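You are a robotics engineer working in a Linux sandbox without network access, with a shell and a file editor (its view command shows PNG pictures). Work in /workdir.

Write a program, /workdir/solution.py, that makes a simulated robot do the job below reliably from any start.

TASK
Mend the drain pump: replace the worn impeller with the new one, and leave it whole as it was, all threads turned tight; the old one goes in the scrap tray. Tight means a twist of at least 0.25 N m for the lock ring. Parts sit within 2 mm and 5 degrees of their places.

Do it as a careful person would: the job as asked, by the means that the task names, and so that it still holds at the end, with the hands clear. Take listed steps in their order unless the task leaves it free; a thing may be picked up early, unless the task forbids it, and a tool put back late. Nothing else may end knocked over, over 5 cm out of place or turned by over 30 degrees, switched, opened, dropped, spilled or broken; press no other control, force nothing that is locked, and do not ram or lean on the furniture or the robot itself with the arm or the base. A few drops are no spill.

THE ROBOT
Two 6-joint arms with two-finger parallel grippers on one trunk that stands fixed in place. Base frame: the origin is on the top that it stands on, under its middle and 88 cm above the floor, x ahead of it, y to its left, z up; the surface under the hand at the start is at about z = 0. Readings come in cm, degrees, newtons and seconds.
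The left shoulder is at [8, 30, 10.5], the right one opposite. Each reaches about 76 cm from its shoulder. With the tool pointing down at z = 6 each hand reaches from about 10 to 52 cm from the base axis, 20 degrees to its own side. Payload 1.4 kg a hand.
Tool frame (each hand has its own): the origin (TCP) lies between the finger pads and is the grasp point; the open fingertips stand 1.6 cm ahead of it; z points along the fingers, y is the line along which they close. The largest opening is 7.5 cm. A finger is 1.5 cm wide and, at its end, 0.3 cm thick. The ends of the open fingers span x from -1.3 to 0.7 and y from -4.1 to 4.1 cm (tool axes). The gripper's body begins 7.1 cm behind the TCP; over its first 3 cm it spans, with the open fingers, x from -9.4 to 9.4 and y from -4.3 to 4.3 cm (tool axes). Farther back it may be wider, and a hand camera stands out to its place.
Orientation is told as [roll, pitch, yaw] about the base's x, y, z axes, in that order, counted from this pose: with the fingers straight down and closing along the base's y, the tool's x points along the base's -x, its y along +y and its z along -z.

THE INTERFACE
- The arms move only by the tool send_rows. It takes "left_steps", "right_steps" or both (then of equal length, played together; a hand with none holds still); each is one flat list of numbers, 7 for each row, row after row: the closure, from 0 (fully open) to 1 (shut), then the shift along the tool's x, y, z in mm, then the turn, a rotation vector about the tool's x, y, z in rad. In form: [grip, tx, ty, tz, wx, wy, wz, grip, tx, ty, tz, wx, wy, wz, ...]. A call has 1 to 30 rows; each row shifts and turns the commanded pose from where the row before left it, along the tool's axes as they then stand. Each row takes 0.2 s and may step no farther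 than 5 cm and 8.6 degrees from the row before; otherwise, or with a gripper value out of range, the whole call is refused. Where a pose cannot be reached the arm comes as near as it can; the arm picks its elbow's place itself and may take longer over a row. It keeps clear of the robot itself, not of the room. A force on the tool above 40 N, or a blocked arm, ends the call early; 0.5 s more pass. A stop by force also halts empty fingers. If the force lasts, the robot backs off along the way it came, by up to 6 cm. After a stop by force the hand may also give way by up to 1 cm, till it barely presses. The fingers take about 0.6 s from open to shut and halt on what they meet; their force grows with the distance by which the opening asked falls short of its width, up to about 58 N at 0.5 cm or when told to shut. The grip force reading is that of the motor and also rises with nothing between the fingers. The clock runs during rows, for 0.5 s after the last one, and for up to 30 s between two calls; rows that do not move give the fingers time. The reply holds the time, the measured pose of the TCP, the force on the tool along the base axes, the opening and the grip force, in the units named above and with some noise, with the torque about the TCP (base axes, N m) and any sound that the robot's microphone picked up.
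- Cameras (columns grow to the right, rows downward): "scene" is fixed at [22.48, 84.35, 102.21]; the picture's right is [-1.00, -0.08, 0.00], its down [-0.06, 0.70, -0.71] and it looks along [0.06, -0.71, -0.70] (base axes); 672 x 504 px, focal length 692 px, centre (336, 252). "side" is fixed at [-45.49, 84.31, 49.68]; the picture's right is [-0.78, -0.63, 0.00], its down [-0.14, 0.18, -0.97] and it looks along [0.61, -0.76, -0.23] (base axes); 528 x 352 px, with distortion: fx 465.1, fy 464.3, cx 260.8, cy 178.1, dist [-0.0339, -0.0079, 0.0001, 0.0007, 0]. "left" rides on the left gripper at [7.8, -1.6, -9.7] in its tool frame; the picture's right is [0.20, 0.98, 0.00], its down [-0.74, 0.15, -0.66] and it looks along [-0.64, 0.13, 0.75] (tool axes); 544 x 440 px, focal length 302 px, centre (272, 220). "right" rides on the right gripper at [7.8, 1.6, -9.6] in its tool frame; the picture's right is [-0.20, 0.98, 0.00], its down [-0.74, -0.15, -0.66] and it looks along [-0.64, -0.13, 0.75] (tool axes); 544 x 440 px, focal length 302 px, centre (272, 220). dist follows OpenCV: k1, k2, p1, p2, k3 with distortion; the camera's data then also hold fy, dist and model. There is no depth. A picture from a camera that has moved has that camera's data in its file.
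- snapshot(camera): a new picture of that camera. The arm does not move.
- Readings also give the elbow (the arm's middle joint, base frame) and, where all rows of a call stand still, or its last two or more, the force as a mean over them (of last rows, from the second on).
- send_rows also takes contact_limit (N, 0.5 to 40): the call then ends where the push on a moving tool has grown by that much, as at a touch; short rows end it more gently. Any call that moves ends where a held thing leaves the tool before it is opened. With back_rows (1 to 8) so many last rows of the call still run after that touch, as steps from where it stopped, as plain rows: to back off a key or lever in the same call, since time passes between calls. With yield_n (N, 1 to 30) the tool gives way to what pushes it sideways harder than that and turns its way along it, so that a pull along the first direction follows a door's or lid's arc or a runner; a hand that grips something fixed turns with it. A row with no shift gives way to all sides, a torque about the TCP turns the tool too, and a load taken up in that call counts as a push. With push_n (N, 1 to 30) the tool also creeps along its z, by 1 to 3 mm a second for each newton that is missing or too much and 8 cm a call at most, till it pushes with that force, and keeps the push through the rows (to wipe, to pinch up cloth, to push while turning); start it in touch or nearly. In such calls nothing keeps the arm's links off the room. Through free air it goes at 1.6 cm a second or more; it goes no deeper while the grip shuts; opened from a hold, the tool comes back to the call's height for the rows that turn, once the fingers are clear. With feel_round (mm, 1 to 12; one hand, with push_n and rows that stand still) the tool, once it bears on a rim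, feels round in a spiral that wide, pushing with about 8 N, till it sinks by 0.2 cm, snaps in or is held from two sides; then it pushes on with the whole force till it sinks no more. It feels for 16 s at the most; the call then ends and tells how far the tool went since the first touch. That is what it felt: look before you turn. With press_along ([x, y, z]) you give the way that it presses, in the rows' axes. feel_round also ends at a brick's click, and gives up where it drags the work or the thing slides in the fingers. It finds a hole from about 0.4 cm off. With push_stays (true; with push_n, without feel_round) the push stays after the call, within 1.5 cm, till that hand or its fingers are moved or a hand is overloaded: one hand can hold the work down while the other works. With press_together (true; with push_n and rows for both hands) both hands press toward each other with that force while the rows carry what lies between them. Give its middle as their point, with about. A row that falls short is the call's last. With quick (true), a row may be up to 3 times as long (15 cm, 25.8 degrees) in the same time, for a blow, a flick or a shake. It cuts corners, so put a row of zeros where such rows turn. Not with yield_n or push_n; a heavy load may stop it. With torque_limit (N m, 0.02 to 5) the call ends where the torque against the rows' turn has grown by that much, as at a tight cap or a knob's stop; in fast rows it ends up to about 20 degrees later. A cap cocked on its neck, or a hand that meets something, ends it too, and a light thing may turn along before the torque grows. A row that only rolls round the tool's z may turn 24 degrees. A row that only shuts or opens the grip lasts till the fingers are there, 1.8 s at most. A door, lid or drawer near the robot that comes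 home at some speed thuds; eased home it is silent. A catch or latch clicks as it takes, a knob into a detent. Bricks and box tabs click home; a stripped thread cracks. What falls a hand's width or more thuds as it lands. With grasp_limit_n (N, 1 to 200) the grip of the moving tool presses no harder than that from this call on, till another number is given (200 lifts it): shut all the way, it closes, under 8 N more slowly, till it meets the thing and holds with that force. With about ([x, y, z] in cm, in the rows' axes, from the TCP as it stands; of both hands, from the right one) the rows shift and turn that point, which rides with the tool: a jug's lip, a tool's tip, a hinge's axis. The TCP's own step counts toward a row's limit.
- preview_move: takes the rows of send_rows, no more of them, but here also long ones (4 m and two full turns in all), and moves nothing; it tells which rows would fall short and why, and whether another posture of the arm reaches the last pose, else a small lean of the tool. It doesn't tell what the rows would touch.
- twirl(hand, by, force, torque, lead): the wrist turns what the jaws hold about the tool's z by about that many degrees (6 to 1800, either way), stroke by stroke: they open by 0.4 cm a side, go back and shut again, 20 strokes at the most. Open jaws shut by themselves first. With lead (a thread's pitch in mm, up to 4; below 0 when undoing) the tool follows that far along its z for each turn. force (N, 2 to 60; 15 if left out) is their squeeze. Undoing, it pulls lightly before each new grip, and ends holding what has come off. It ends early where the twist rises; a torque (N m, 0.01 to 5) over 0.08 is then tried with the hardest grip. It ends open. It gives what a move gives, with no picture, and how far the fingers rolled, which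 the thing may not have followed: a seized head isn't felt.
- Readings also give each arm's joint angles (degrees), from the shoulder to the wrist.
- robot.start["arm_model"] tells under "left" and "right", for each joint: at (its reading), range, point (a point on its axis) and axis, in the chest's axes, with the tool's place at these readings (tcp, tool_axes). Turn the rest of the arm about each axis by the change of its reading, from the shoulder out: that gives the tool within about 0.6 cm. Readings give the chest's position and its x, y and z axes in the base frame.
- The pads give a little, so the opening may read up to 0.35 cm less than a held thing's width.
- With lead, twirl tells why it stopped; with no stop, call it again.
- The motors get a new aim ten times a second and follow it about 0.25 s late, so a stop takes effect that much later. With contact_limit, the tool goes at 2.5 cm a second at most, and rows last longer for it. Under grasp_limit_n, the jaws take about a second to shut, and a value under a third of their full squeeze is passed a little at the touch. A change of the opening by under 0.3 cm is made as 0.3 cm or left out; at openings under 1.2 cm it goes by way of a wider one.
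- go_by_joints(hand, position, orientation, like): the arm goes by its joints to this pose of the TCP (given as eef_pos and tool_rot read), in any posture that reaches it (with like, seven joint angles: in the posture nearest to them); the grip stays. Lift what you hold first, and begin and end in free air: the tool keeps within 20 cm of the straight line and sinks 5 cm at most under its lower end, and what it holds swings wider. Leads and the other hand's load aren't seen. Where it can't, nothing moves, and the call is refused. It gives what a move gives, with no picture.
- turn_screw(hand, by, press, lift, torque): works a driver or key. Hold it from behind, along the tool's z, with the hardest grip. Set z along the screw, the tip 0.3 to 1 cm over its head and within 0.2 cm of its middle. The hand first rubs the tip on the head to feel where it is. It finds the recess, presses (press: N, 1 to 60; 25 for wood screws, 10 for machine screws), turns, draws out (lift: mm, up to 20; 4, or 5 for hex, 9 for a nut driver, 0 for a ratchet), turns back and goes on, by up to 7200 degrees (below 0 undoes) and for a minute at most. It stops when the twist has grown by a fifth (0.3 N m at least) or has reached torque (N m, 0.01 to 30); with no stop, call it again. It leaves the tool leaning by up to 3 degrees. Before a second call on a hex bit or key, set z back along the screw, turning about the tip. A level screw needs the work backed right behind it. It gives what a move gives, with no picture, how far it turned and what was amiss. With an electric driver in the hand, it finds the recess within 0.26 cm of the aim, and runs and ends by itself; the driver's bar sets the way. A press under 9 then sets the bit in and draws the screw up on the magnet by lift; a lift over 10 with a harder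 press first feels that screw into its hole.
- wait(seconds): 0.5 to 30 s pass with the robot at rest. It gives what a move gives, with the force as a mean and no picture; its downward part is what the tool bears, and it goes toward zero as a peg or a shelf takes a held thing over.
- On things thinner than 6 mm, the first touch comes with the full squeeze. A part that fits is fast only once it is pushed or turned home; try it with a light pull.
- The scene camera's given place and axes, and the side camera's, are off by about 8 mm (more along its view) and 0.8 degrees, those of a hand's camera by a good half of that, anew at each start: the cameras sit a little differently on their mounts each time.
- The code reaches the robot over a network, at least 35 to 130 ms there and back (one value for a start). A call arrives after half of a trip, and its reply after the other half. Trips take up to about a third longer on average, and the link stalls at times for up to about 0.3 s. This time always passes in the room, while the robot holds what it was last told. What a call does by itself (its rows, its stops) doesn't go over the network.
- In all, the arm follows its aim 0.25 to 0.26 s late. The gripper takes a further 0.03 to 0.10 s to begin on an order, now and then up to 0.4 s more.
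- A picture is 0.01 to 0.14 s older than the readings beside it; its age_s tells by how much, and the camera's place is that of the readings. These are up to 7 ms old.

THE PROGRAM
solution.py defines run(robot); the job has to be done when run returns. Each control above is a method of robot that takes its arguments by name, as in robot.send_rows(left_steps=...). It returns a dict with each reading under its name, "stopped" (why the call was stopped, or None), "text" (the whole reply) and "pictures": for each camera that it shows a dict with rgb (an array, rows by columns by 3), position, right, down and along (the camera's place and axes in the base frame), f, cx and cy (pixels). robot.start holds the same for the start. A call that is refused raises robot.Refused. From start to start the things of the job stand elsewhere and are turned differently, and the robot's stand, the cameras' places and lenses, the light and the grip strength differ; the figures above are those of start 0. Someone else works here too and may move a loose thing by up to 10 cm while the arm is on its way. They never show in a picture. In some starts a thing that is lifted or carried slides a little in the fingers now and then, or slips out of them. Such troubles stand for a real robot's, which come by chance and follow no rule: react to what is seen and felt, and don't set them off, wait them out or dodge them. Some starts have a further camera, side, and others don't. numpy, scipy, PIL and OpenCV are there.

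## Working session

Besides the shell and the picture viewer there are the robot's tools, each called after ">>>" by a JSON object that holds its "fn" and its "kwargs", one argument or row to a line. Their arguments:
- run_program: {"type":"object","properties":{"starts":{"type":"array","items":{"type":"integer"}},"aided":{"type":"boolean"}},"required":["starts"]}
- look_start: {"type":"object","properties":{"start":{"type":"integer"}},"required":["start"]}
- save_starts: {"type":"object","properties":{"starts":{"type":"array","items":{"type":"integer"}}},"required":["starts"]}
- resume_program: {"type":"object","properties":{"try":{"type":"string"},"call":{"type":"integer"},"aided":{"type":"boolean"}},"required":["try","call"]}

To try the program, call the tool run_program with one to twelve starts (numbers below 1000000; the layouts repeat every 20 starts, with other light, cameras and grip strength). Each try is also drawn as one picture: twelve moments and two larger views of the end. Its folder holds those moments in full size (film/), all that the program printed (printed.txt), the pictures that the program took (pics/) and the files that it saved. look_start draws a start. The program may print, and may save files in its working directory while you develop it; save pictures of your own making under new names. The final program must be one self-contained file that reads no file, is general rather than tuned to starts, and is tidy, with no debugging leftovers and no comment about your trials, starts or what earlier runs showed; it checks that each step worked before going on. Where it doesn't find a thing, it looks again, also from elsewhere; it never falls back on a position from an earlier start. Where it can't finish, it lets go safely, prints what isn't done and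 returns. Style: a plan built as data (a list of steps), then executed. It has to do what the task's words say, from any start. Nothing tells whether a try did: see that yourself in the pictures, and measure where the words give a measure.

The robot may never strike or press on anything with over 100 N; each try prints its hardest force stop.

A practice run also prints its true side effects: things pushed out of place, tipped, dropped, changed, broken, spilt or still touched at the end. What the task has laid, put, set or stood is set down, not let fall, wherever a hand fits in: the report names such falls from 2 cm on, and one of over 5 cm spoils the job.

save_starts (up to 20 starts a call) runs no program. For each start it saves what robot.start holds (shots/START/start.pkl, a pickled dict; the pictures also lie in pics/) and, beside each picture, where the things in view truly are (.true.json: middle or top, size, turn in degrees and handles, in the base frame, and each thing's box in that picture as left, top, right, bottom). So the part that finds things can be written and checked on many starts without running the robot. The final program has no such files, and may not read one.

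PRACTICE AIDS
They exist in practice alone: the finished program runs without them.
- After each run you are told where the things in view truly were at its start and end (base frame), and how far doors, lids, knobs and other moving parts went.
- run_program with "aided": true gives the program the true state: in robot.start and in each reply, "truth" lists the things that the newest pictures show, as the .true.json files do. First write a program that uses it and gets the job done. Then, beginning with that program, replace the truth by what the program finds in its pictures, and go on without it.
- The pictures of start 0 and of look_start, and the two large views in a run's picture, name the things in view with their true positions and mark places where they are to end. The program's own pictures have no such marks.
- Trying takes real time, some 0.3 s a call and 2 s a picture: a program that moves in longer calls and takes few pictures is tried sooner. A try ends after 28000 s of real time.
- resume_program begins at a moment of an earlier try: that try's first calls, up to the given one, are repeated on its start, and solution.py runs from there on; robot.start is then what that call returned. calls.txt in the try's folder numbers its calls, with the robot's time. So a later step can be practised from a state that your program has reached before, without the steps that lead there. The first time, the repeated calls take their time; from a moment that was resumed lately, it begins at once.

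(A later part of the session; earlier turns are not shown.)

View /workdir/v/a.png

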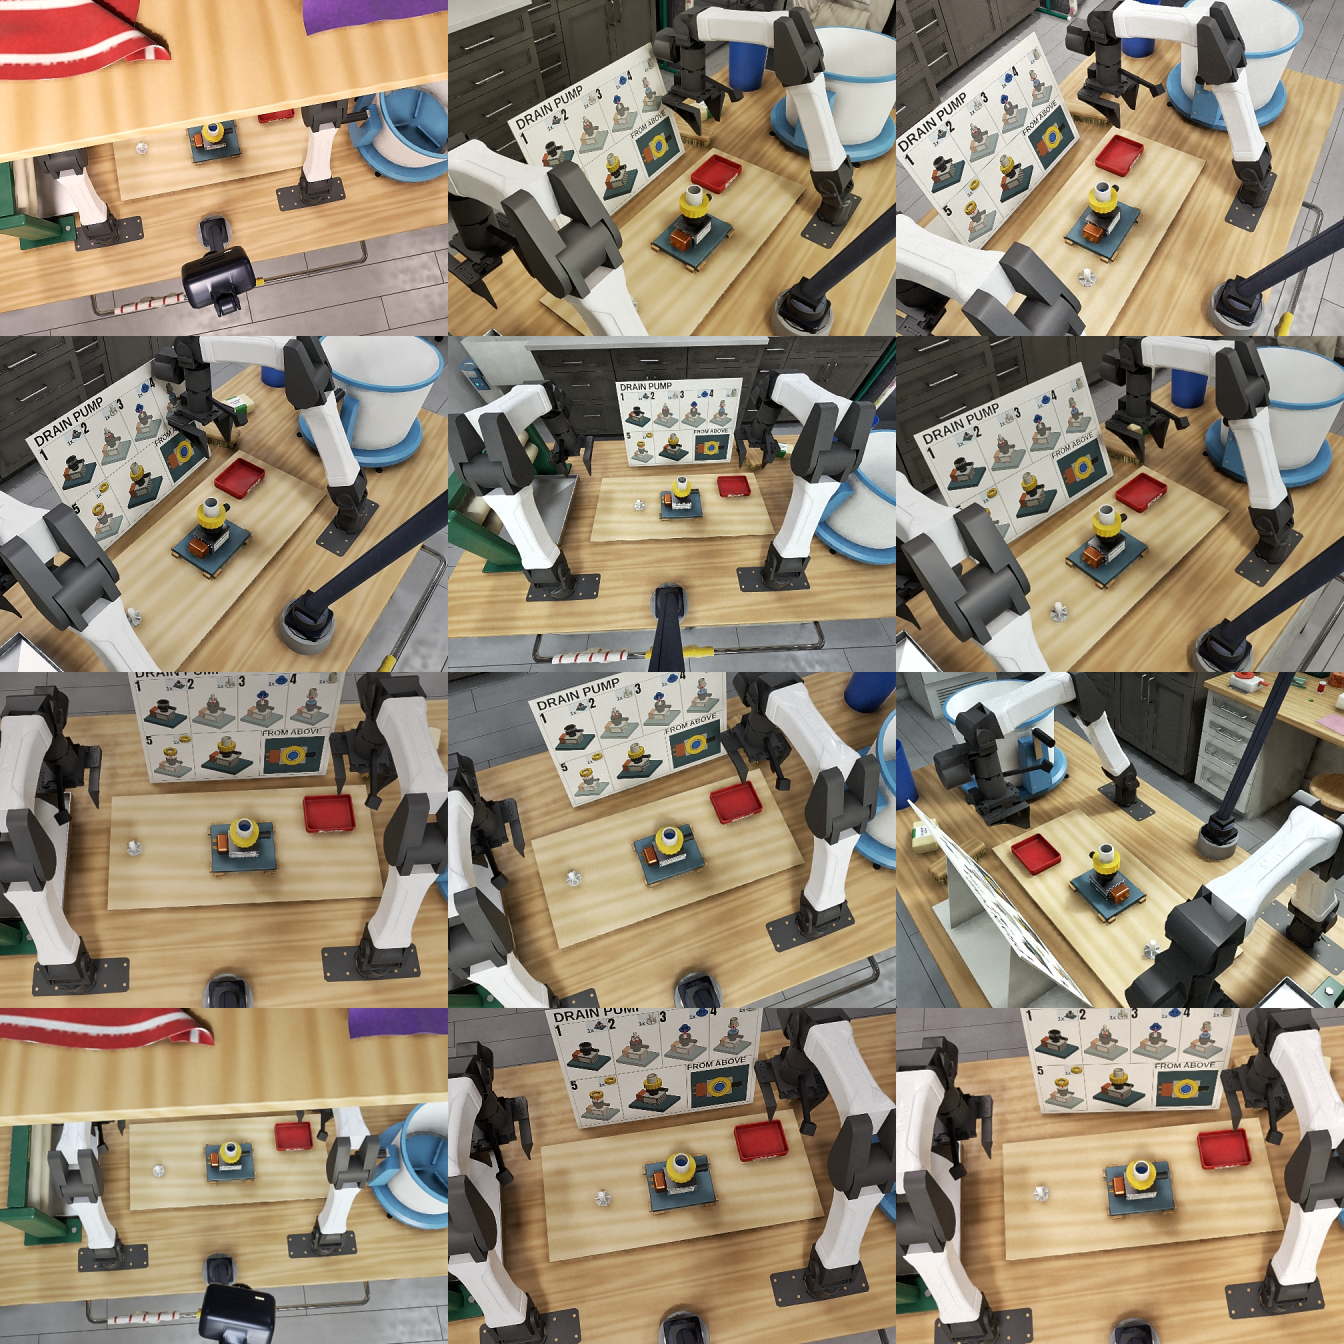

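```bash
cd /workdir; cat > kin.py <<'E'
import numpy as np, pickle
from scipy.spatial.transform import Rotation as Rot
from scipy.optimize import least_squares
R0=np.diag([-1.,1,-1])
def rpy2R(r): return Rot.from_euler('xyz',r,degrees=True).as_matrix()@R0
class Arm:
    def __init__(s,start,hand):
        m=start['arm_model'][hand]; s.at=np.array(m['at']); s.rng=np.array(m['range']); s.pt=np.array(m['point'])+np.array(start['chest position']); s.ax=np.array(m['axis'])
        s.tcp=np.array(m['tcp'])+np.array(start['chest position']); s.R=np.array(m['tool_axes']).T
        s.idx=[0,1,3,4,5,6]
    def fk(s,q):
        R=np.eye(3);t=np.zeros(3)
        for i in s.idx:
            a=s.ax[i]/np.linalg.norm(s.ax[i]); Ri=Rot.from_rotvec(a*np.radians(q[i]-s.at[i])).as_matrix()
            t=t+R@(s.pt[i]-Ri@s.pt[i]); R=R@Ri
        return R@s.tcp+t,R@s.R
    def ik(s,p,R,q0=None):
        q0=s.at if q0 is None else q0
        def f(x):
            q=s.at.copy();q[s.idx]=x;pp,RR=s.fk(q)
            return np.r_[pp-p,20*Rot.from_matrix(RR@R.T).as_rotvec()]
        r=least_squares(f,q0[s.idx]);q=s.at.copy();q[s.idx]=r.x
        return q,np.abs(r.fun).max()
if __name__=='__main__':
    np.set_printoptions(precision=1,suppress=True)
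    d=pickle.load(open('shots/0/start.pkl','rb'))
    for hand,b in(('right',(6,-30)),('left',(6,30))):
      A=Arm(d,hand)
      for P in[(32,-10),(32,-5),(27,-5)]:
        az=np.degrees(np.arctan2(P[1]-b[1],P[0]-b[0]))
        for tilt in (0,5,10,15,20,30,45):
            zs=[]
            for z in np.arange(0,40,0.5):
                q,e=A.ik(np.array([*P,z]),rpy2R([0,-tilt,az]))
                if e<0.01 and all(q>=A.rng[:,0]-.1) and all(q<=A.rng[:,1]+.1): zs.append(z)
            print(hand,P,round(az),tilt,zs[:1],zs[-1:])
E
python3 kin.py
```

```text
right (32, -10) 38 0 [np.float64(0.0)] [np.float64(15.5)]
right (32, -10) 38 5 [np.float64(0.0)] [np.float64(18.0)]
right (32, -10) 38 10 [np.float64(0.0)] [np.float64(20.5)]
right (32, -10) 38 15 [np.float64(0.0)] [np.float64(23.0)]
right (32, -10) 38 20 [np.float64(0.0)] [np.float64(25.5)]
right (32, -10) 38 30 [np.float64(0.0)] [np.float64(30.0)]
right (32, -10) 38 45 [np.float64(0.0)] [np.float64(37.5)]
right (32, -5) 44 0 [np.float64(0.0)] [np.float64(14.0)]
right (32, -5) 44 5 [np.float64(0.0)] [np.float64(16.5)]
right (32, -5) 44 10 [np.float64(0.0)] [np.float64(19.5)]
right (32, -5) 44 15 [np.float64(0.0)] [np.float64(22.0)]
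right (32, -5) 44 20 [np.float64(0.0)] [np.float64(24.5)]
right (32, -5) 44 30 [np.float64(0.0)] [np.float64(29.5)]
right (32, -5) 44 45 [np.float64(0.0)] [np.float64(37.0)]
right (27, -5) 50 0 [np.float64(0.0)] [np.float64(15.5)]
right (27, -5) 50 5 [np.float64(0.0)] [np.float64(18.0)]
right (27, -5) 50 10 [np.float64(0.0)] [np.float64(20.5)]
right (27, -5) 50 15 [np.float64(0.0)] [np.float64(23.0)]
right (27, -5) 50 20 [np.float64(0.0)] [np.float64(25.5)]
right (27, -5) 50 30 [np.float64(0.0)] [np.float64(30.0)]
right (27, -5) 50 45 [np.float64(0.0)] [np.float64(37.5)]
left (32, -10) -57 0 [] []
left (32, -10) -57 5 [np.float64(0.0)] [np.float64(4.5)]
left (32, -10) -57 10 [np.float64(0.0)] [np.float64(9.0)]
left (32, -10) -57 15 [np.float64(0.0)] [np.float64(13.0)]
left (32, -10) -57 20 [np.float64(0.0)] [np.float64(16.5)]
left (32, -10) -57 30 [np.float64(0.0)] [np.float64(22.5)]
left (32, -10) -57 45 [np.float64(0.0)] [np.float64(31.0)]
left (32, -5) -53 0 [np.float64(0.0)] [np.float64(7.0)]
left (32, -5) -53 5 [np.float64(0.0)] [np.float64(10.5)]
left (32, -5) -53 10 [np.float64(0.0)] [np.float64(14.0)]
left (32, -5) -53 15 [np.float64(0.0)] [np.float64(17.5)]
left (32, -5) -53 20 [np.float64(0.0)] [np.float64(20.5)]
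left (32, -5) -53 30 [np.float64(0.0)] [np.float64(26.0)]
left (32, -5) -53 45 [np.float64(0.0)] [np.float64(33.5)]
left (27, -5) -59 0 [np.float64(0.0)] [np.float64(10.0)]
left (27, -5) -59 5 [np.float64(0.0)] [np.float64(13.5)]
left (27, -5) -59 10 [np.float64(0.0)] [np.float64(16.5)]
left (27, -5) -59 15 [np.float64(0.0)] [np.float64(19.5)]
left (27, -5) -59 20 [np.float64(0.0)] [np.float64(22.5)]
left (27, -5) -59 30 [np.float64(0.0)] [np.float64(27.5)]
left (27, -5) -59 45 [np.float64(0.0)] [np.float64(35.0)]
```

```bash
cd /workdir; cat > lib0.py <<'E'
import numpy as np, pickle, math
from scipy.spatial.transform import Rotation as Rot
np.set_printoptions(precision=2,suppress=True,linewidth=200)
R0=np.diag([-1.,1,-1])
def rpy2R(r): return Rot.from_euler('xyz',r,degrees=True).as_matrix()@R0
def R2rpy(R): return Rot.from_matrix(R@R0.T).as_euler('xyz',degrees=True)
LOG=[]
class Hand:
    def __init__(s,robot,name):
        s.r=robot;s.n=name;s.last=robot.start;s.grip=0.0
        s.p,s.R=s.meas()
    def meas(s): return np.array(s.last[s.n+'_eef_pos']),rpy2R(s.last[s.n+'_tool_rot'])
    def rows(s,p,R,grip,v=3.0,w=7.0,p0=None,R0_=None):
        p0=s.p if p0 is None else p0; Ra=s.R if R0_ is None else R0_
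        rv=Rot.from_matrix(Ra.T@R).as_rotvec(); d=np.array(p)-p0
        n=max(1,math.ceil(np.linalg.norm(d)/v),math.ceil(np.degrees(np.linalg.norm(rv))/w))
        out=[];Rc=Ra
        for i in range(n):
            out.append([grip,*(Rc.T@d/n*10),*(rv/n)]); Rc=Rc@Rot.from_rotvec(rv/n).as_matrix()
        return out
    def send(s,rows,tag='',**kw):
        r=s.r.send_rows(**{s.n+'_steps':[float(x) for row in rows for x in row]},**kw)
        return s.note(r,tag)
    def note(s,r,tag):
        s.last=r;n=s.n
        LOG.append((tag,n,s.p.copy(),s.R.copy(),r))
        print(f"{tag:10s} t={r['time_s']} cmd{s.p}{R2rpy(s.R)} got{r[n+'_eef_pos']}{r[n+'_tool_rot']} F{r[n+'_ft_force']} T{r[n+'_torque']} gap{r[n+'_finger_gap']} gf{r[n+'_gripper_force']} stop={r['stopped']} pics={list(r.get('pictures',{}))}")
        return r
    def go(s,p,R,grip=None,v=3.0,w=7.0,tag='go',hold=0,**kw):
        if grip is not None: s.grip=grip
        rows=s.rows(p,R,s.grip,v,w)+[[s.grip,0,0,0,0,0,0]]*hold
        s.p=np.array(p,float);s.R=R
        for i in range(0,len(rows),30): r=s.send(rows[i:i+30],tag,**kw)
        return r
    def snap(s,cam=None,tag='snap'):
        r=s.r.snapshot(camera=cam or s.n); LOG.append((tag,s.n,s.p.copy(),s.R.copy(),r)); return r
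def save(): pickle.dump(LOG,open('log.pkl','wb'))
E
cat > e1.py <<'E'
def run(robot):
    H=Hand(robot,'right');L=Hand(robot,'left')
    T={t['name']:t for t in robot.start['truth']} if isinstance(robot.start['truth'],list) else robot.start['truth']
    print(type(robot.start['truth']), list(T))
    P=np.array(T['lock ring']['centre']);N=np.array(T['new impeller']['centre'])
    az=np.degrees(np.arctan2(P[1]+30,P[0]-6));u=np.array([np.cos(np.radians(az)),np.sin(np.radians(az)),0])
    r=H.go([34,-26,20],rpy2R([0,-15,10]));print(r['text']);print(r.keys())
    r=H.go([P[0],P[1],20]-6*u,rpy2R([0,-15,az]));r=H.snap();print(r['text']);print(r.keys())
    r=H.go([P[0],P[1],19],rpy2R([0,-15,az]));H.snap()
    r=H.go([P[0],P[1],18],rpy2R([0,-30,az]));H.snap()
    r=H.go([P[0],P[1],18]-8*u,rpy2R([0,-30,az]));H.snap()
    r=H.go([P[0],P[1],12]-9*u,rpy2R([0,-35,az]));H.snap()
    r=H.note(robot.wait(seconds=2),'wait');print(r['text'])
    r=H.go([P[0],P[1],20]-10*u,rpy2R([0,-15,az]))
    az=np.degrees(np.arctan2(N[1]-30,N[0]-6))
    L.go([34,24,12],rpy2R([0,0,az]))
    L.go([N[0],N[1],9],rpy2R([0,0,az]));L.snap()
    L.go([N[0],N[1],7],rpy2R([0,0,az]),grip=0.5);L.snap()
    L.go([N[0],N[1],7],rpy2R([0,-30,az]),grip=0.0);L.snap()
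    save()
E
cat lib0.py e1.py > solution.py
```

```text
(no output)
```

>>> {"fn": "run_program", "kwargs": {
  "starts": [2],
  "aided": true
}}

```text
start 2: the program ran to its end; ended at 18 s after 20 calls; force stops 0; side effects: none; picture: runs/002_start2/film.png
truly, at the start (base frame, cm): coin trap middle [32.0, -5.0, 11.6], turned -90.0 degrees; inlet cover middle [32.0, -5.0, 13.0], turned -90.0 degrees; new impeller middle [33.3, 7.9, 2.7], turned -94.0 degrees; lock ring middle [32.0, -5.0, 11.0], turned -90.0 degrees; scrap top [39.0, -25.0, 1.3], turned -90.0 degrees; scrap tray middle [39.0, -25.0, 2.0], turned -90.0 degrees; wringer crank middle [34.5, 47.0, 14.5], turned to 0.0 degrees (shut 0.0, open 360.0); scrubbing brush middle [55.0, -35.0, 2.0], turned -165.0 degrees; wringer top roller middle [33.0, 47.0, 19.9], turned to -0.0 degrees (shut 0.0, open 360.0); crank washer crank middle [25.0, -41.0, 21.9], turned to -0.0 degrees (shut 0.0, open 360.0); drain pump middle [32.0, -5.0, 5.9], turned -90.0 degrees; pump board middle [33.0, -5.0, 1.0], turned -90.0 degrees; soap bar middle [58.0, -49.0, 1.7], turned -110.0 degrees; pump leaflet middle [57.0, -5.0, 14.3], turned -90.0 degrees; crank washer middle [25.0, -62.2, 12.0], turned 90.0 degrees
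truly, at the end (base frame, cm): coin trap middle [32.0, -5.0, 11.6], turned -90.0 degrees; inlet cover middle [32.0, -5.0, 13.0], turned -90.0 degrees; new impeller middle [33.3, 7.9, 2.7], turned -94.0 degrees; lock ring middle [32.0, -5.0, 11.0], turned -90.0 degrees; scrap top [39.0, -25.0, 1.3], turned -90.0 degrees; drain pump middle [32.0, -5.0, 5.9], turned -90.0 degrees; pump board middle [33.0, -5.0, 1.0], turned -90.0 degrees; pump leaflet middle [57.0, -5.0, 14.3], turned -90.0 degrees; scrap tray middle [39.0, -25.0, 2.0], turned -90.0 degrees; crank washer crank middle [25.0, -41.0, 21.9], turned to -0.0 degrees (shut 0.0, open 360.0); wringer crank middle [34.5, 47.0, 14.5], turned to 0.0 degrees (shut 0.0, open 360.0); wringer top roller middle [33.0, 47.0, 19.9], turned to -0.0 degrees (shut 0.0, open 360.0); scrubbing brush middle [55.0, -35.0, 2.0], turned -165.0 degrees
truly, parts that move: wringer crank turns from 0 (shut) to 360 (open) degrees: 0 at the start, 0 to 0 on the way, 0 at the end; wringer top roller turns from 0 (shut) to 360 (open) degrees: -0 at the start, -0 to -0 on the way, -0 at the end; crank washer crank turns from 0 (shut) to 360 (open) degrees: -0 at the start, -0 to -0 on the way, -0 at the end
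th', 'pictures'])
go         t=4.3 cmd[32. -5. 19.][  0.   -15.    43.88] got[31.48, -5.37, 18.85][0.4, -14.2, 44.2] F[-3.0, -2.1, -2.3] T[-0.02, 0.06, 0.04] gap7.5 gf0.1 stop=None pics=[]
go         t=5.5 cmd[32. -5. 18.][  0.   -30.    43.88] got[31.41, -5.42, 17.68][0.5, -27.1, 44.0] F[2.6, 1.1, 2.0] T[-0.01, 0.06, 0.03] gap7.5 gf0.0 stop=None pics=[]
go         t=6.7 cmd[ 26.23 -10.54  18.  ][  0.   -30.    43.88] got[26.81, -10.05, 18.58][0.1, -31.6, 44.1] F[2.1, 1.2, 1.5] T[0.07, -0.09, -0.01] gap7.5 gf0.1 stop=None pics=[]
go         t=7.9 cmd[ 25.51 -11.24  12.  ][  0.   -35.    43.88] got[24.99, -11.69, 11.74][0.3, -32.0, 44.0] F[1.7, 1.3, 0.8] T[-0.02, 0.08, 0.04] gap7.5 gf0.2 stop=None pics=[]
wait       t=10.5 cmd[ 25.51 -11.24  12.  ][  0.   -35.    43.88] got[25.49, -11.27, 12.03][0.2, -33.9, 44.0] F[1.8, 0.6, 2.5] T[-0.02, 0.05, 0.04] gap7.5 gf0.1 stop=None pics=[]
time_s: 10.5
left_eef_pos: [39.73, 29.3, 11.29]
left_tool_rot: [-0.8, 0.6, 0.1]
left_ft_force: [1.1, 0.2, -0.2]
left_mean force: [-0.11, 0.06, -0.07]
left_torque: [0.01, -0.04, 0.01]
left_finger_gap: 7.5
left_gripper_force: 0.1
left_joint angles: [0.7, 25.0, 0.0, 76.8, 78.7, 89.2, 0.8]
left_elbow: [19.22, 29.81, 34.4]
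right_eef_pos: [25.49, -11.27, 12.03]
right_tool_rot: [0.2, -33.9, 44.0]
right_ft_force: [1.8, 0.6, 2.5]
right_mean force: [1.82, 1.17, 1.68]
right_torque: [-0.02, 0.05, 0.04]
right_finger_gap: 7.5
right_gripper_force: 0.1
right_joint angles: [43.7, -22.1, 0.0, 127.1, 41.2, 89.6, -0.2]
right_elbow: [0.31, -35.5, 34.99]
chest position: [-0.01, -0.01, 10.5]
chest axes: [[1.0, 0.0, 0.0], [0.0, 1.0, 0.0], [0.0, 0.0, 1.0]]
go         t=11.6 cmd[ 24.79 -11.93  20.  ][  0.   -15.    43.88] got[25.83, -11.05, 19.9][0.0, -18.9, 44.3] F[-1.9, -2.3, -2.5] T[0.04, -0.03, 0.06] gap7.5 gf0.0 stop=None pics=[]
go         t=13.4 cmd[34. 24. 12.][  0.     0.   -38.99] got[34.02, 23.83, 11.84][-1.1, 0.7, -36.9] F[2.7, -0.9, 1.1] T[0.0, 0.01, 0.03] gap7.5 gf0.0 stop=None pics=[]
go         t=15.1 cmd[33.3  7.9  9. ][  0.     0.   -38.99] got[32.89, 8.32, 9.2][-0.4, 0.3, -40.0] F[-2.1, 2.5, -1.4] T[0.03, -0.02, -0.03] gap7.5 gf0.0 stop=None pics=[]
go         t=16.4 cmd[33.3  7.9  7. ][  0.     0.   -38.99] got[33.34, 7.86, 7.97][-0.4, -1.0, -39.3] F[0.1, 0.3, 1.2] T[0.0, 0.07, -0.03] gap3.71 gf0.0 stop=None pics=[]
go         t=18.1 cmd[33.3  7.9  7. ][  0.   -30.   -38.99] got[33.06, 8.12, 6.65][-0.3, -27.8, -39.1] F[3.2, -1.0, 1.8] T[0.02, 0.09, -0.02] gap7.5 gf0.0 stop=None pics=[]
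```

```bash
cd /workdir; ls -R runs/002_start2 | head -60; head -c 3500 runs/002_start2/printed.txt; cat runs/002_start2/calls.txt | cut -c1-200
```

```text
runs/002_start2:
calls.txt
film
film.png
log.pkl
pics
printed.txt
solution.py

runs/002_start2/film:
00_0s.png
01_0s.png
02_6s.png
03_6s.png
04_6s.png
05_12s.png
06_12s.png
07_18s.png
08_18s.png
09_18s.png
10_18s.png
11_18s.png

runs/002_start2/pics:
000_left.json
000_left.png
000_right.json
000_right.png
000_scene.json
000_scene.png
000_side.json
000_side.png
003_right.json
003_right.png
005_right.json
005_right.png
008_right.json
008_right.png
010_right.json
010_right.png
012_right.json
012_right.png
018_left.json
018_left.png
020_left.json
020_left.png
023_left.json
023_left.png
<class 'list'> ['coin trap', 'inlet cover', 'new impeller', 'lock ring', 'scrap', 'scrap tray', 'wringer crank', 'scrubbing brush', 'wringer top roller', 'crank washer crank', 'drain pump', 'pump board', 'soap bar', 'pump leaflet', 'crank washer']
go         t=1.4 cmd[ 34. -26.  20.][ -0. -15.  10.] got[34.1, -26.02, 20.25][0.6, -14.6, 8.9] F[0.8, -0.3, 1.9] T[0.02, -0.02, -0.05] gap7.5 gf0.1 stop=None pics=[]
time_s: 1.4
left_eef_pos: [39.73, 29.3, 11.29]
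left_tool_rot: [-0.8, 0.6, 0.1]
left_ft_force: [0.7, -0.1, 0.5]
left_torque: [0.02, 0.02, 0.01]
left_finger_gap: 7.5
left_gripper_force: 0.0
left_joint angles: [0.7, 25.0, 0.0, 76.8, 78.7, 89.2, 0.8]
left_elbow: [19.22, 29.81, 34.4]
right_eef_pos: [34.1, -26.02, 20.25]
right_tool_rot: [0.6, -14.6, 8.9]
right_ft_force: [0.8, -0.3, 1.9]
right_torque: [0.02, -0.02, -0.05]
right_finger_gap: 7.5
right_gripper_force: 0.1
right_joint angles: [7.8, 1.2, 0.0, 84.8, 79.4, 89.2, -1.1]
right_elbow: [8.51, -29.7, 36.89]
right joints allow a turn about the tool's z of: [120.0, -120.0]
chest position: [-0.01, -0.01, 10.5]
chest axes: [[1.0, 0.0, 0.0], [0.0, 1.0, 0.0], [0.0, 0.0, 1.0]]
dict_keys(['stopped', 'text', 'time_s', 'left_eef_pos', 'left_tool_rot', 'left_ft_force', 'left_torque', 'left_finger_gap', 'left_gripper_force', 'left_joint angles', 'left_elbow', 'right_eef_pos', 'right_tool_rot', 'right_ft_force', 'right_torque', 'right_finger_gap', 'right_gripper_force', 'right_joint angles', 'right_elbow', "right joints allow a turn about the tool's z of", 'chest position', 'chest axes', 'truth', 'pictures'])
go         t=3.1 cmd[27.68 -9.16 20.  ][  0.   -15.    43.88] got[27.15, -9.59, 19.8][0.6, -13.9, 44.2] F[-1.6, -2.6, -2.9] T[-0.08, 0.0, 0.05] gap7.5 gf0.1 stop=None pics=[]
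taken
dict_keys(['stopped', 'text', 'taken', 'truth', 'pictures'])
go         t=4.3 cmd[32. -5. 19.][  0.   -15.    43.88] got[31.48, -5.37, 18.85][0.4, -14.2, 44.2] F[-3.0, -2.1, -2.3] T[-0.02, 0.06, 0.04] gap7.5 gf0.1 stop=None pics=[]
go         t=5.5 cmd[32. -5. 18.][  0.   -30.    43.88] got[31.41, -5.42, 17.68][0.5, -27.1, 44.0] F[2.6, 1.1, 2.0] T[-0.01, 0.06, 0.03] gap7.5 gf0.0 stop=None pics=[]
go         t=6.7 cmd[ 26.23 -10.54  18.  ][  0.   -30.    43.88] got[26.81, -10.05, 18.58][0.1, -31.6, 44.1] F[2.1, 1.2, 1.5] T[0.07, -0.09, -0.01] gap7.5 gf0.1 stop=None pics=[]
go         t=7.9 cmd[ 25.51 -11.24  12.  ][  0.   -35.    43.88] got[24.99, -11.69, 11.74][0.3, -32.0, 44.0] F[1.7, 1.3, 0.8] T[-0.02, 0.08, 0.04] gap7.5 gf0.2 stop=None pics=[]
wait       t=10.5 cmd[ 25.51 -11.24  12.  ][  0.   -35.    43.88] got[25.49, -11.27, 12.03][0.2, -33.9, 44.0] F[1.8, 0.6, 2.5] T[-0.02, 0.05, 0.04] gap7.5 gf0.1 stop=None pics=[]
time_s: 10.5
left_eef_pos: [39.73, 29.3, 11.29]
left_tool_rot: [-0.8, 0.6, 0.1]
left_ft_force: [1.1, 0.2, -0.2]
left_mean force: [-0.11, 0.06, -0.07]
left_torque: [0.01, -0.04, 0.01]
left_finger_gap: 7.5
left_gripper_force: 0.1
left_joint angles: [0.7, 25.0, 0.0, 76.8, 78.7, 89.2, 0.8]
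left_elbow: [19.22, 29.81, 34.4]
right_eef_pos: [25.49, -11.27, 12.03]
right_tool_rot: [0.2, -33.9, 44.0]
right_ft_force: [1.8, 0.6, 2.5]
right_mean force: [1.82, 1.17, 1.68]
right_torque: [-0.02, 0.05, 0.04]
right_finger_gap: 7.5
right_gripper_force: 0.1
right_joint angles: [43.7, -22.1, 0.0, 127.1, 41.2, 89.6, -0.2]
right_elbow: [0.31, -35.5, 34.99]
chest position: [-0.01, -0.01, 10.5]
chest axes: [[1.0, 0.0, 0.0], [0.0, 1.0, 0.0], [0.0, 0.0, 1.0]]
go         t=11.6 cmd[ 24.79 -11.93  20.  ][  0.   -15.    43.88] 1 1.4 s send_rows
2 3.1 s send_rows
3 3.1 s snapshot
4 4.3 s send_rows
5 4.3 s snapshot
6 5.5 s send_rows
7 5.6 s snapshot
8 6.7 s send_rows
9 6.8 s snapshot
10 7.9 s send_rows
11 7.9 s snapshot
12 10.5 s wait
13 11.6 s send_rows
14 13.4 s send_rows
15 15.1 s send_rows
16 15.2 s snapshot
17 16.4 s send_rows
18 16.5 s snapshot
19 18.1 s send_rows
20 18.2 s snapshot
```

```bash
cd /workdir; cat > mont.py <<'E'
import sys,cv2,numpy as np,os
# mont.py out cols scale [crop x0,y0,x1,y1|-] files...
out,cols,sc,crop=sys.argv[1],int(sys.argv[2]),float(sys.argv[3]),sys.argv[4]
ims=[]
for f in sys.argv[5:]:
    im=cv2.imread(f)
    if crop!='-':
        x0,y0,x1,y1=map(int,crop.split(','));im=im[y0:y1,x0:x1]
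    im=cv2.resize(im,None,fx=sc,fy=sc,interpolation=cv2.INTER_CUBIC if sc>1 else cv2.INTER_AREA)
    if ims and im.shape!=ims[0].shape: im=cv2.resize(im,ims[0].shape[1::-1])
    p=f.split('/');cv2.putText(im,(p[-3][:14]+' ' if len(p)>2 else '')+p[-1][:-4],(3,14),0,0.45,(255,0,255),1)
    ims.append(im)
while len(ims)%cols: ims.append(ims[0]*0)
cv2.imwrite(out,np.vstack([np.hstack(ims[i:i+cols]) for i in range(0,len(ims),cols)]))
E
P=runs/002_start2/pics; python3 mont.py v/a.png 3 1 - $P/003*.png $P/005*.png $P/008*.png $P/010*.png $P/012*.png $P/018*.png $P/020*.png $P/023*.png
```

```text
(no output)
```

View /workdir/v/a.png

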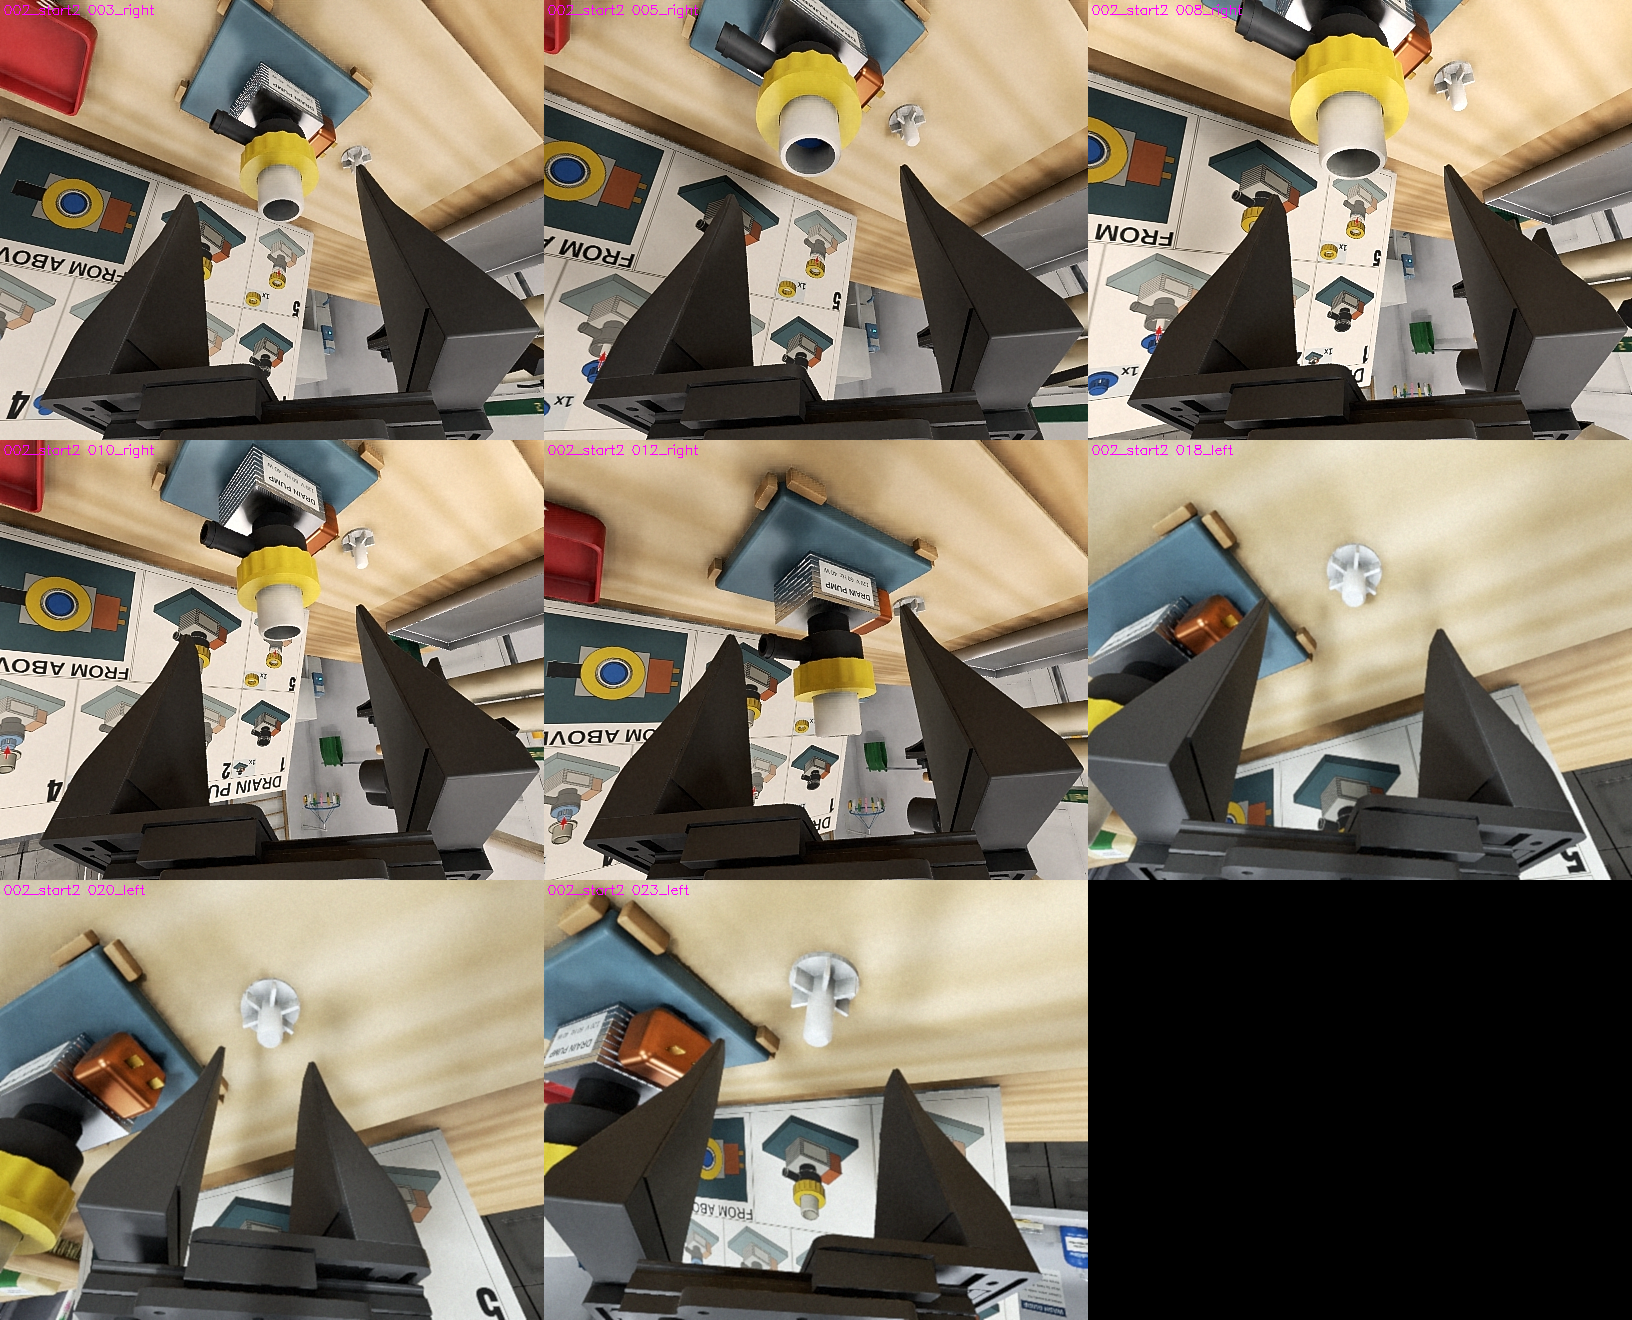

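```bash
cd /workdir; P=runs/002_start2/pics; python3 mont.py v/a.png 2 3 150,0,410,240 $P/003*.png $P/005*.png $P/008*.png $P/012*.png
```

```text
(no output)
```

View /workdir/v/a.png

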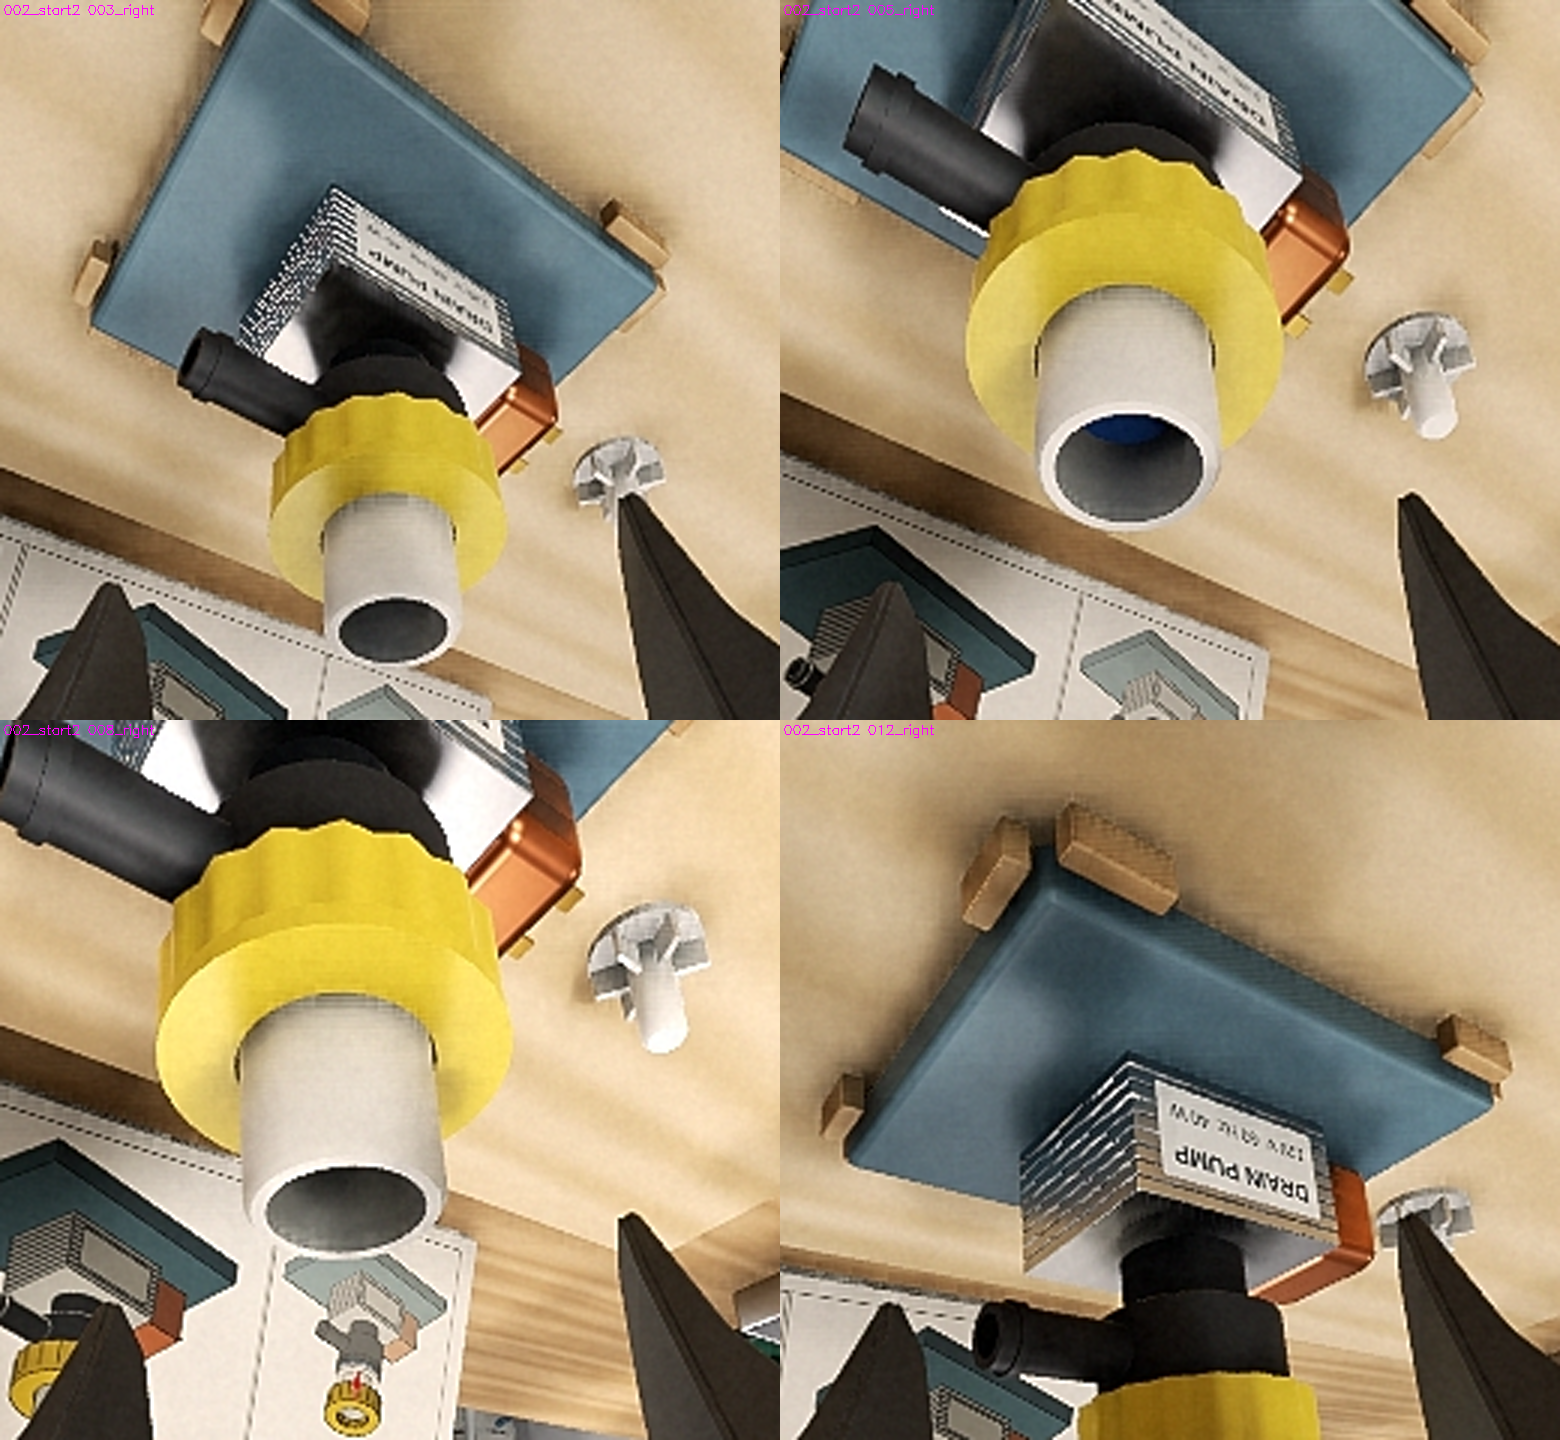

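```bash
cd /workdir; cat > ov.py <<'E'
import numpy as np,cv2,json,pickle
from scipy.spatial.transform import Rotation as Rot
np.set_printoptions(precision=2,suppress=True,linewidth=200)
def cam(p): return np.array([p['right'],p['down'],p['along']]).T,np.array(p['position'])
def proj(p,X,Rt=None):
    R,t=Rt or cam(p);c=(np.asarray(X)-t)@R
    return np.stack([p['cx']+p['f']*c[...,0]/c[...,2],p['cy']+p['f']*c[...,1]/c[...,2]],-1)
def circ(c,r,z,n=60):
    a=np.linspace(0,2*np.pi,n);return np.c_[c[0]+r*np.cos(a),c[1]+r*np.sin(a),np.full(n,z)]
def rect(c,a,b,z): return np.array([[c[0]+i*a/2,c[1]+j*b/2,z] for i,j in[(1,1),(1,-1),(-1,-1),(-1,1),(1,1)]])
def draw(im,uv,col,s=1): cv2.polylines(im,[np.round(((uv+.5)*s-.5)*16).astype(np.int32)],False,col,1,cv2.LINE_AA,4)
if __name__=='__main__':
    L=pickle.load(open('runs/002_start2/log.pkl','rb'));ims=[]
    for tag,n,p,R,r in L:
        if tag!='snap':continue
        pic=r['pictures'][n];im=pic['rgb'][...,::-1].copy();c=(32,-5)
        for X in[circ(c,2.95,12),circ(c,2.95,10),circ(c,1.35,14.8),rect(c,11,14,.9),rect(c,11,14,2.1),circ((33.3,7.9),1.7,.9),circ((33.3,7.9),.5,4.4),rect((33,-5),27,60,.9)]:
            X=np.vstack([np.linspace(a,b,10) for a,b in zip(X[:-1],X[1:])]);Rc,t=cam(pic);X=X[(X-t)@Rc[:,2]>1]
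            draw(im,proj(pic,X),(255,0,255))
        ims.append(im[:300])
    cv2.imwrite('v/a.png',np.vstack([np.hstack(ims[i:i+2]) for i in range(0,8,2)]))
E
python3 ov.py
```

```text
(no output)
```

View /workdir/v/a.png

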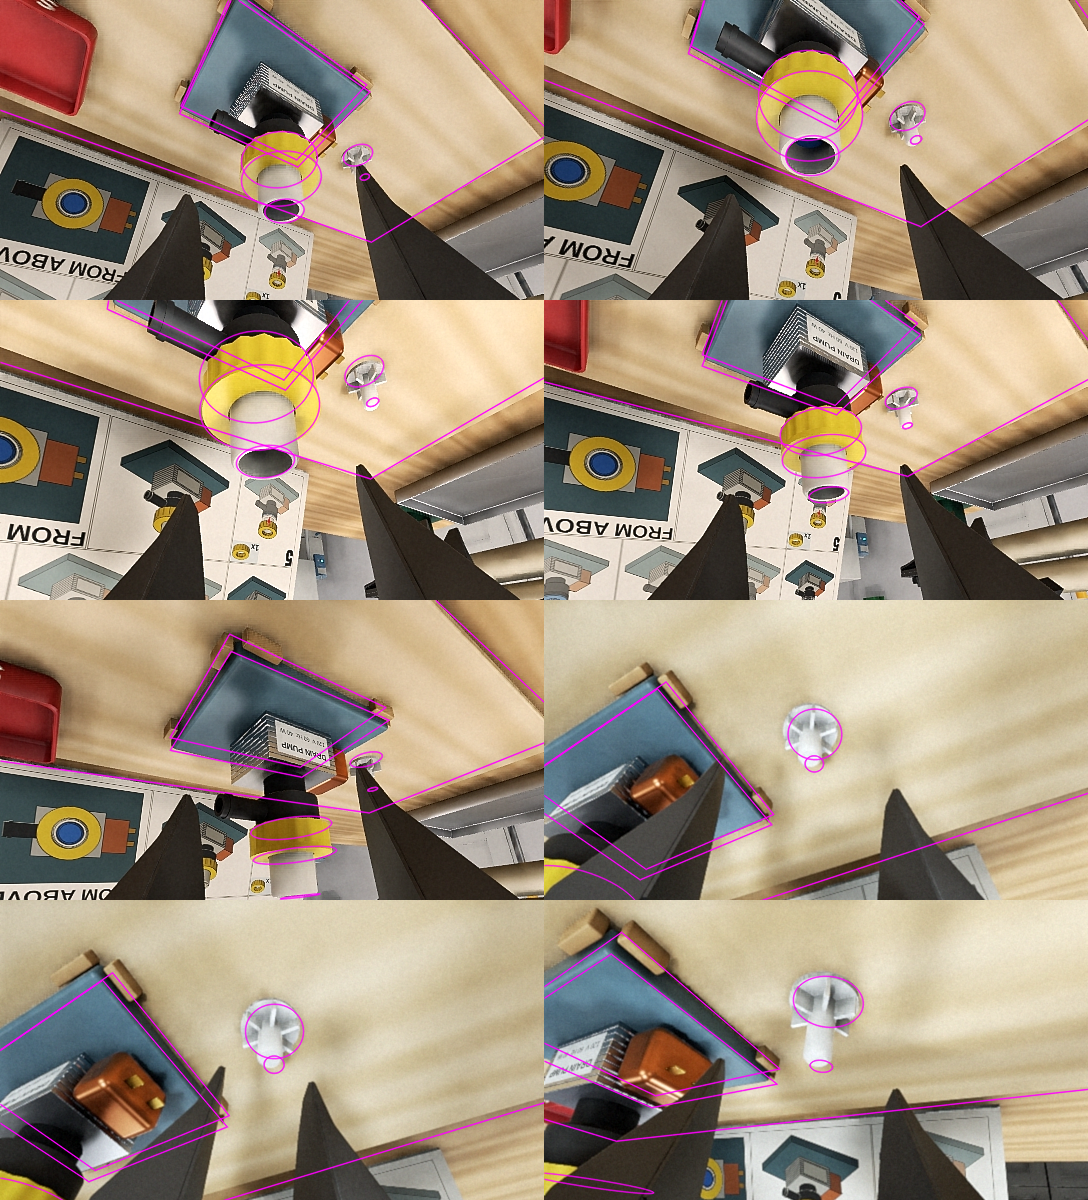

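```bash
cd /workdir; cat >> lib0.py <<'E'
def truth(r,names=('lock ring','inlet cover','coin trap','worn impeller','new impeller','drain pump')):
    return {t['name']:t for t in r['truth'] if t['name'] in names}
def pt(r): print('   TRUTH',{k:(v['centre'],v['yaw'],v['tilt']) for k,v in truth(r).items()})
def extra(r):
    std=('time_s','left_','right_','chest','right joints','left joints')
    print('   TEXT',[l for l in r['text'].split('\n') if not l.startswith(std)])
E
cat > e2.py <<'E'
def run(robot):
    H=Hand(robot,'right')
    P=np.array(truth(robot.start)['lock ring']['centre'])
    az=np.degrees(np.arctan2(P[1]+30,P[0]-6));u=np.array([np.cos(np.radians(az)),np.sin(np.radians(az)),0])
    H.go([34,-26,18],rpy2R([0,-15,10]))
    H.go([P[0],P[1],18]-6*u,rpy2R([0,-15,az]),hold=5);H.snap()
    H.go([P[0],P[1],14.5]-3*u,rpy2R([0,-5,az]),hold=5);H.snap()
    H.go([P[0],P[1],13.5],rpy2R([0,0,az]),v=1,w=2,hold=5);H.snap()
    H.go([P[0],P[1],11.3],rpy2R([0,0,az]),v=1,w=2,hold=5);pt(H.snap())
    for i in range(4):
        r=H.note(robot.twirl(hand='right',by=-360,force=30,torque=1.0,lead=-3),'twirl');extra(r);pt(H.snap())
        if r['right_finger_gap']<6: break
    H.snap('scene')
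    save()
E
cat lib0.py e2.py > solution.py
```

```text
(no output)
```

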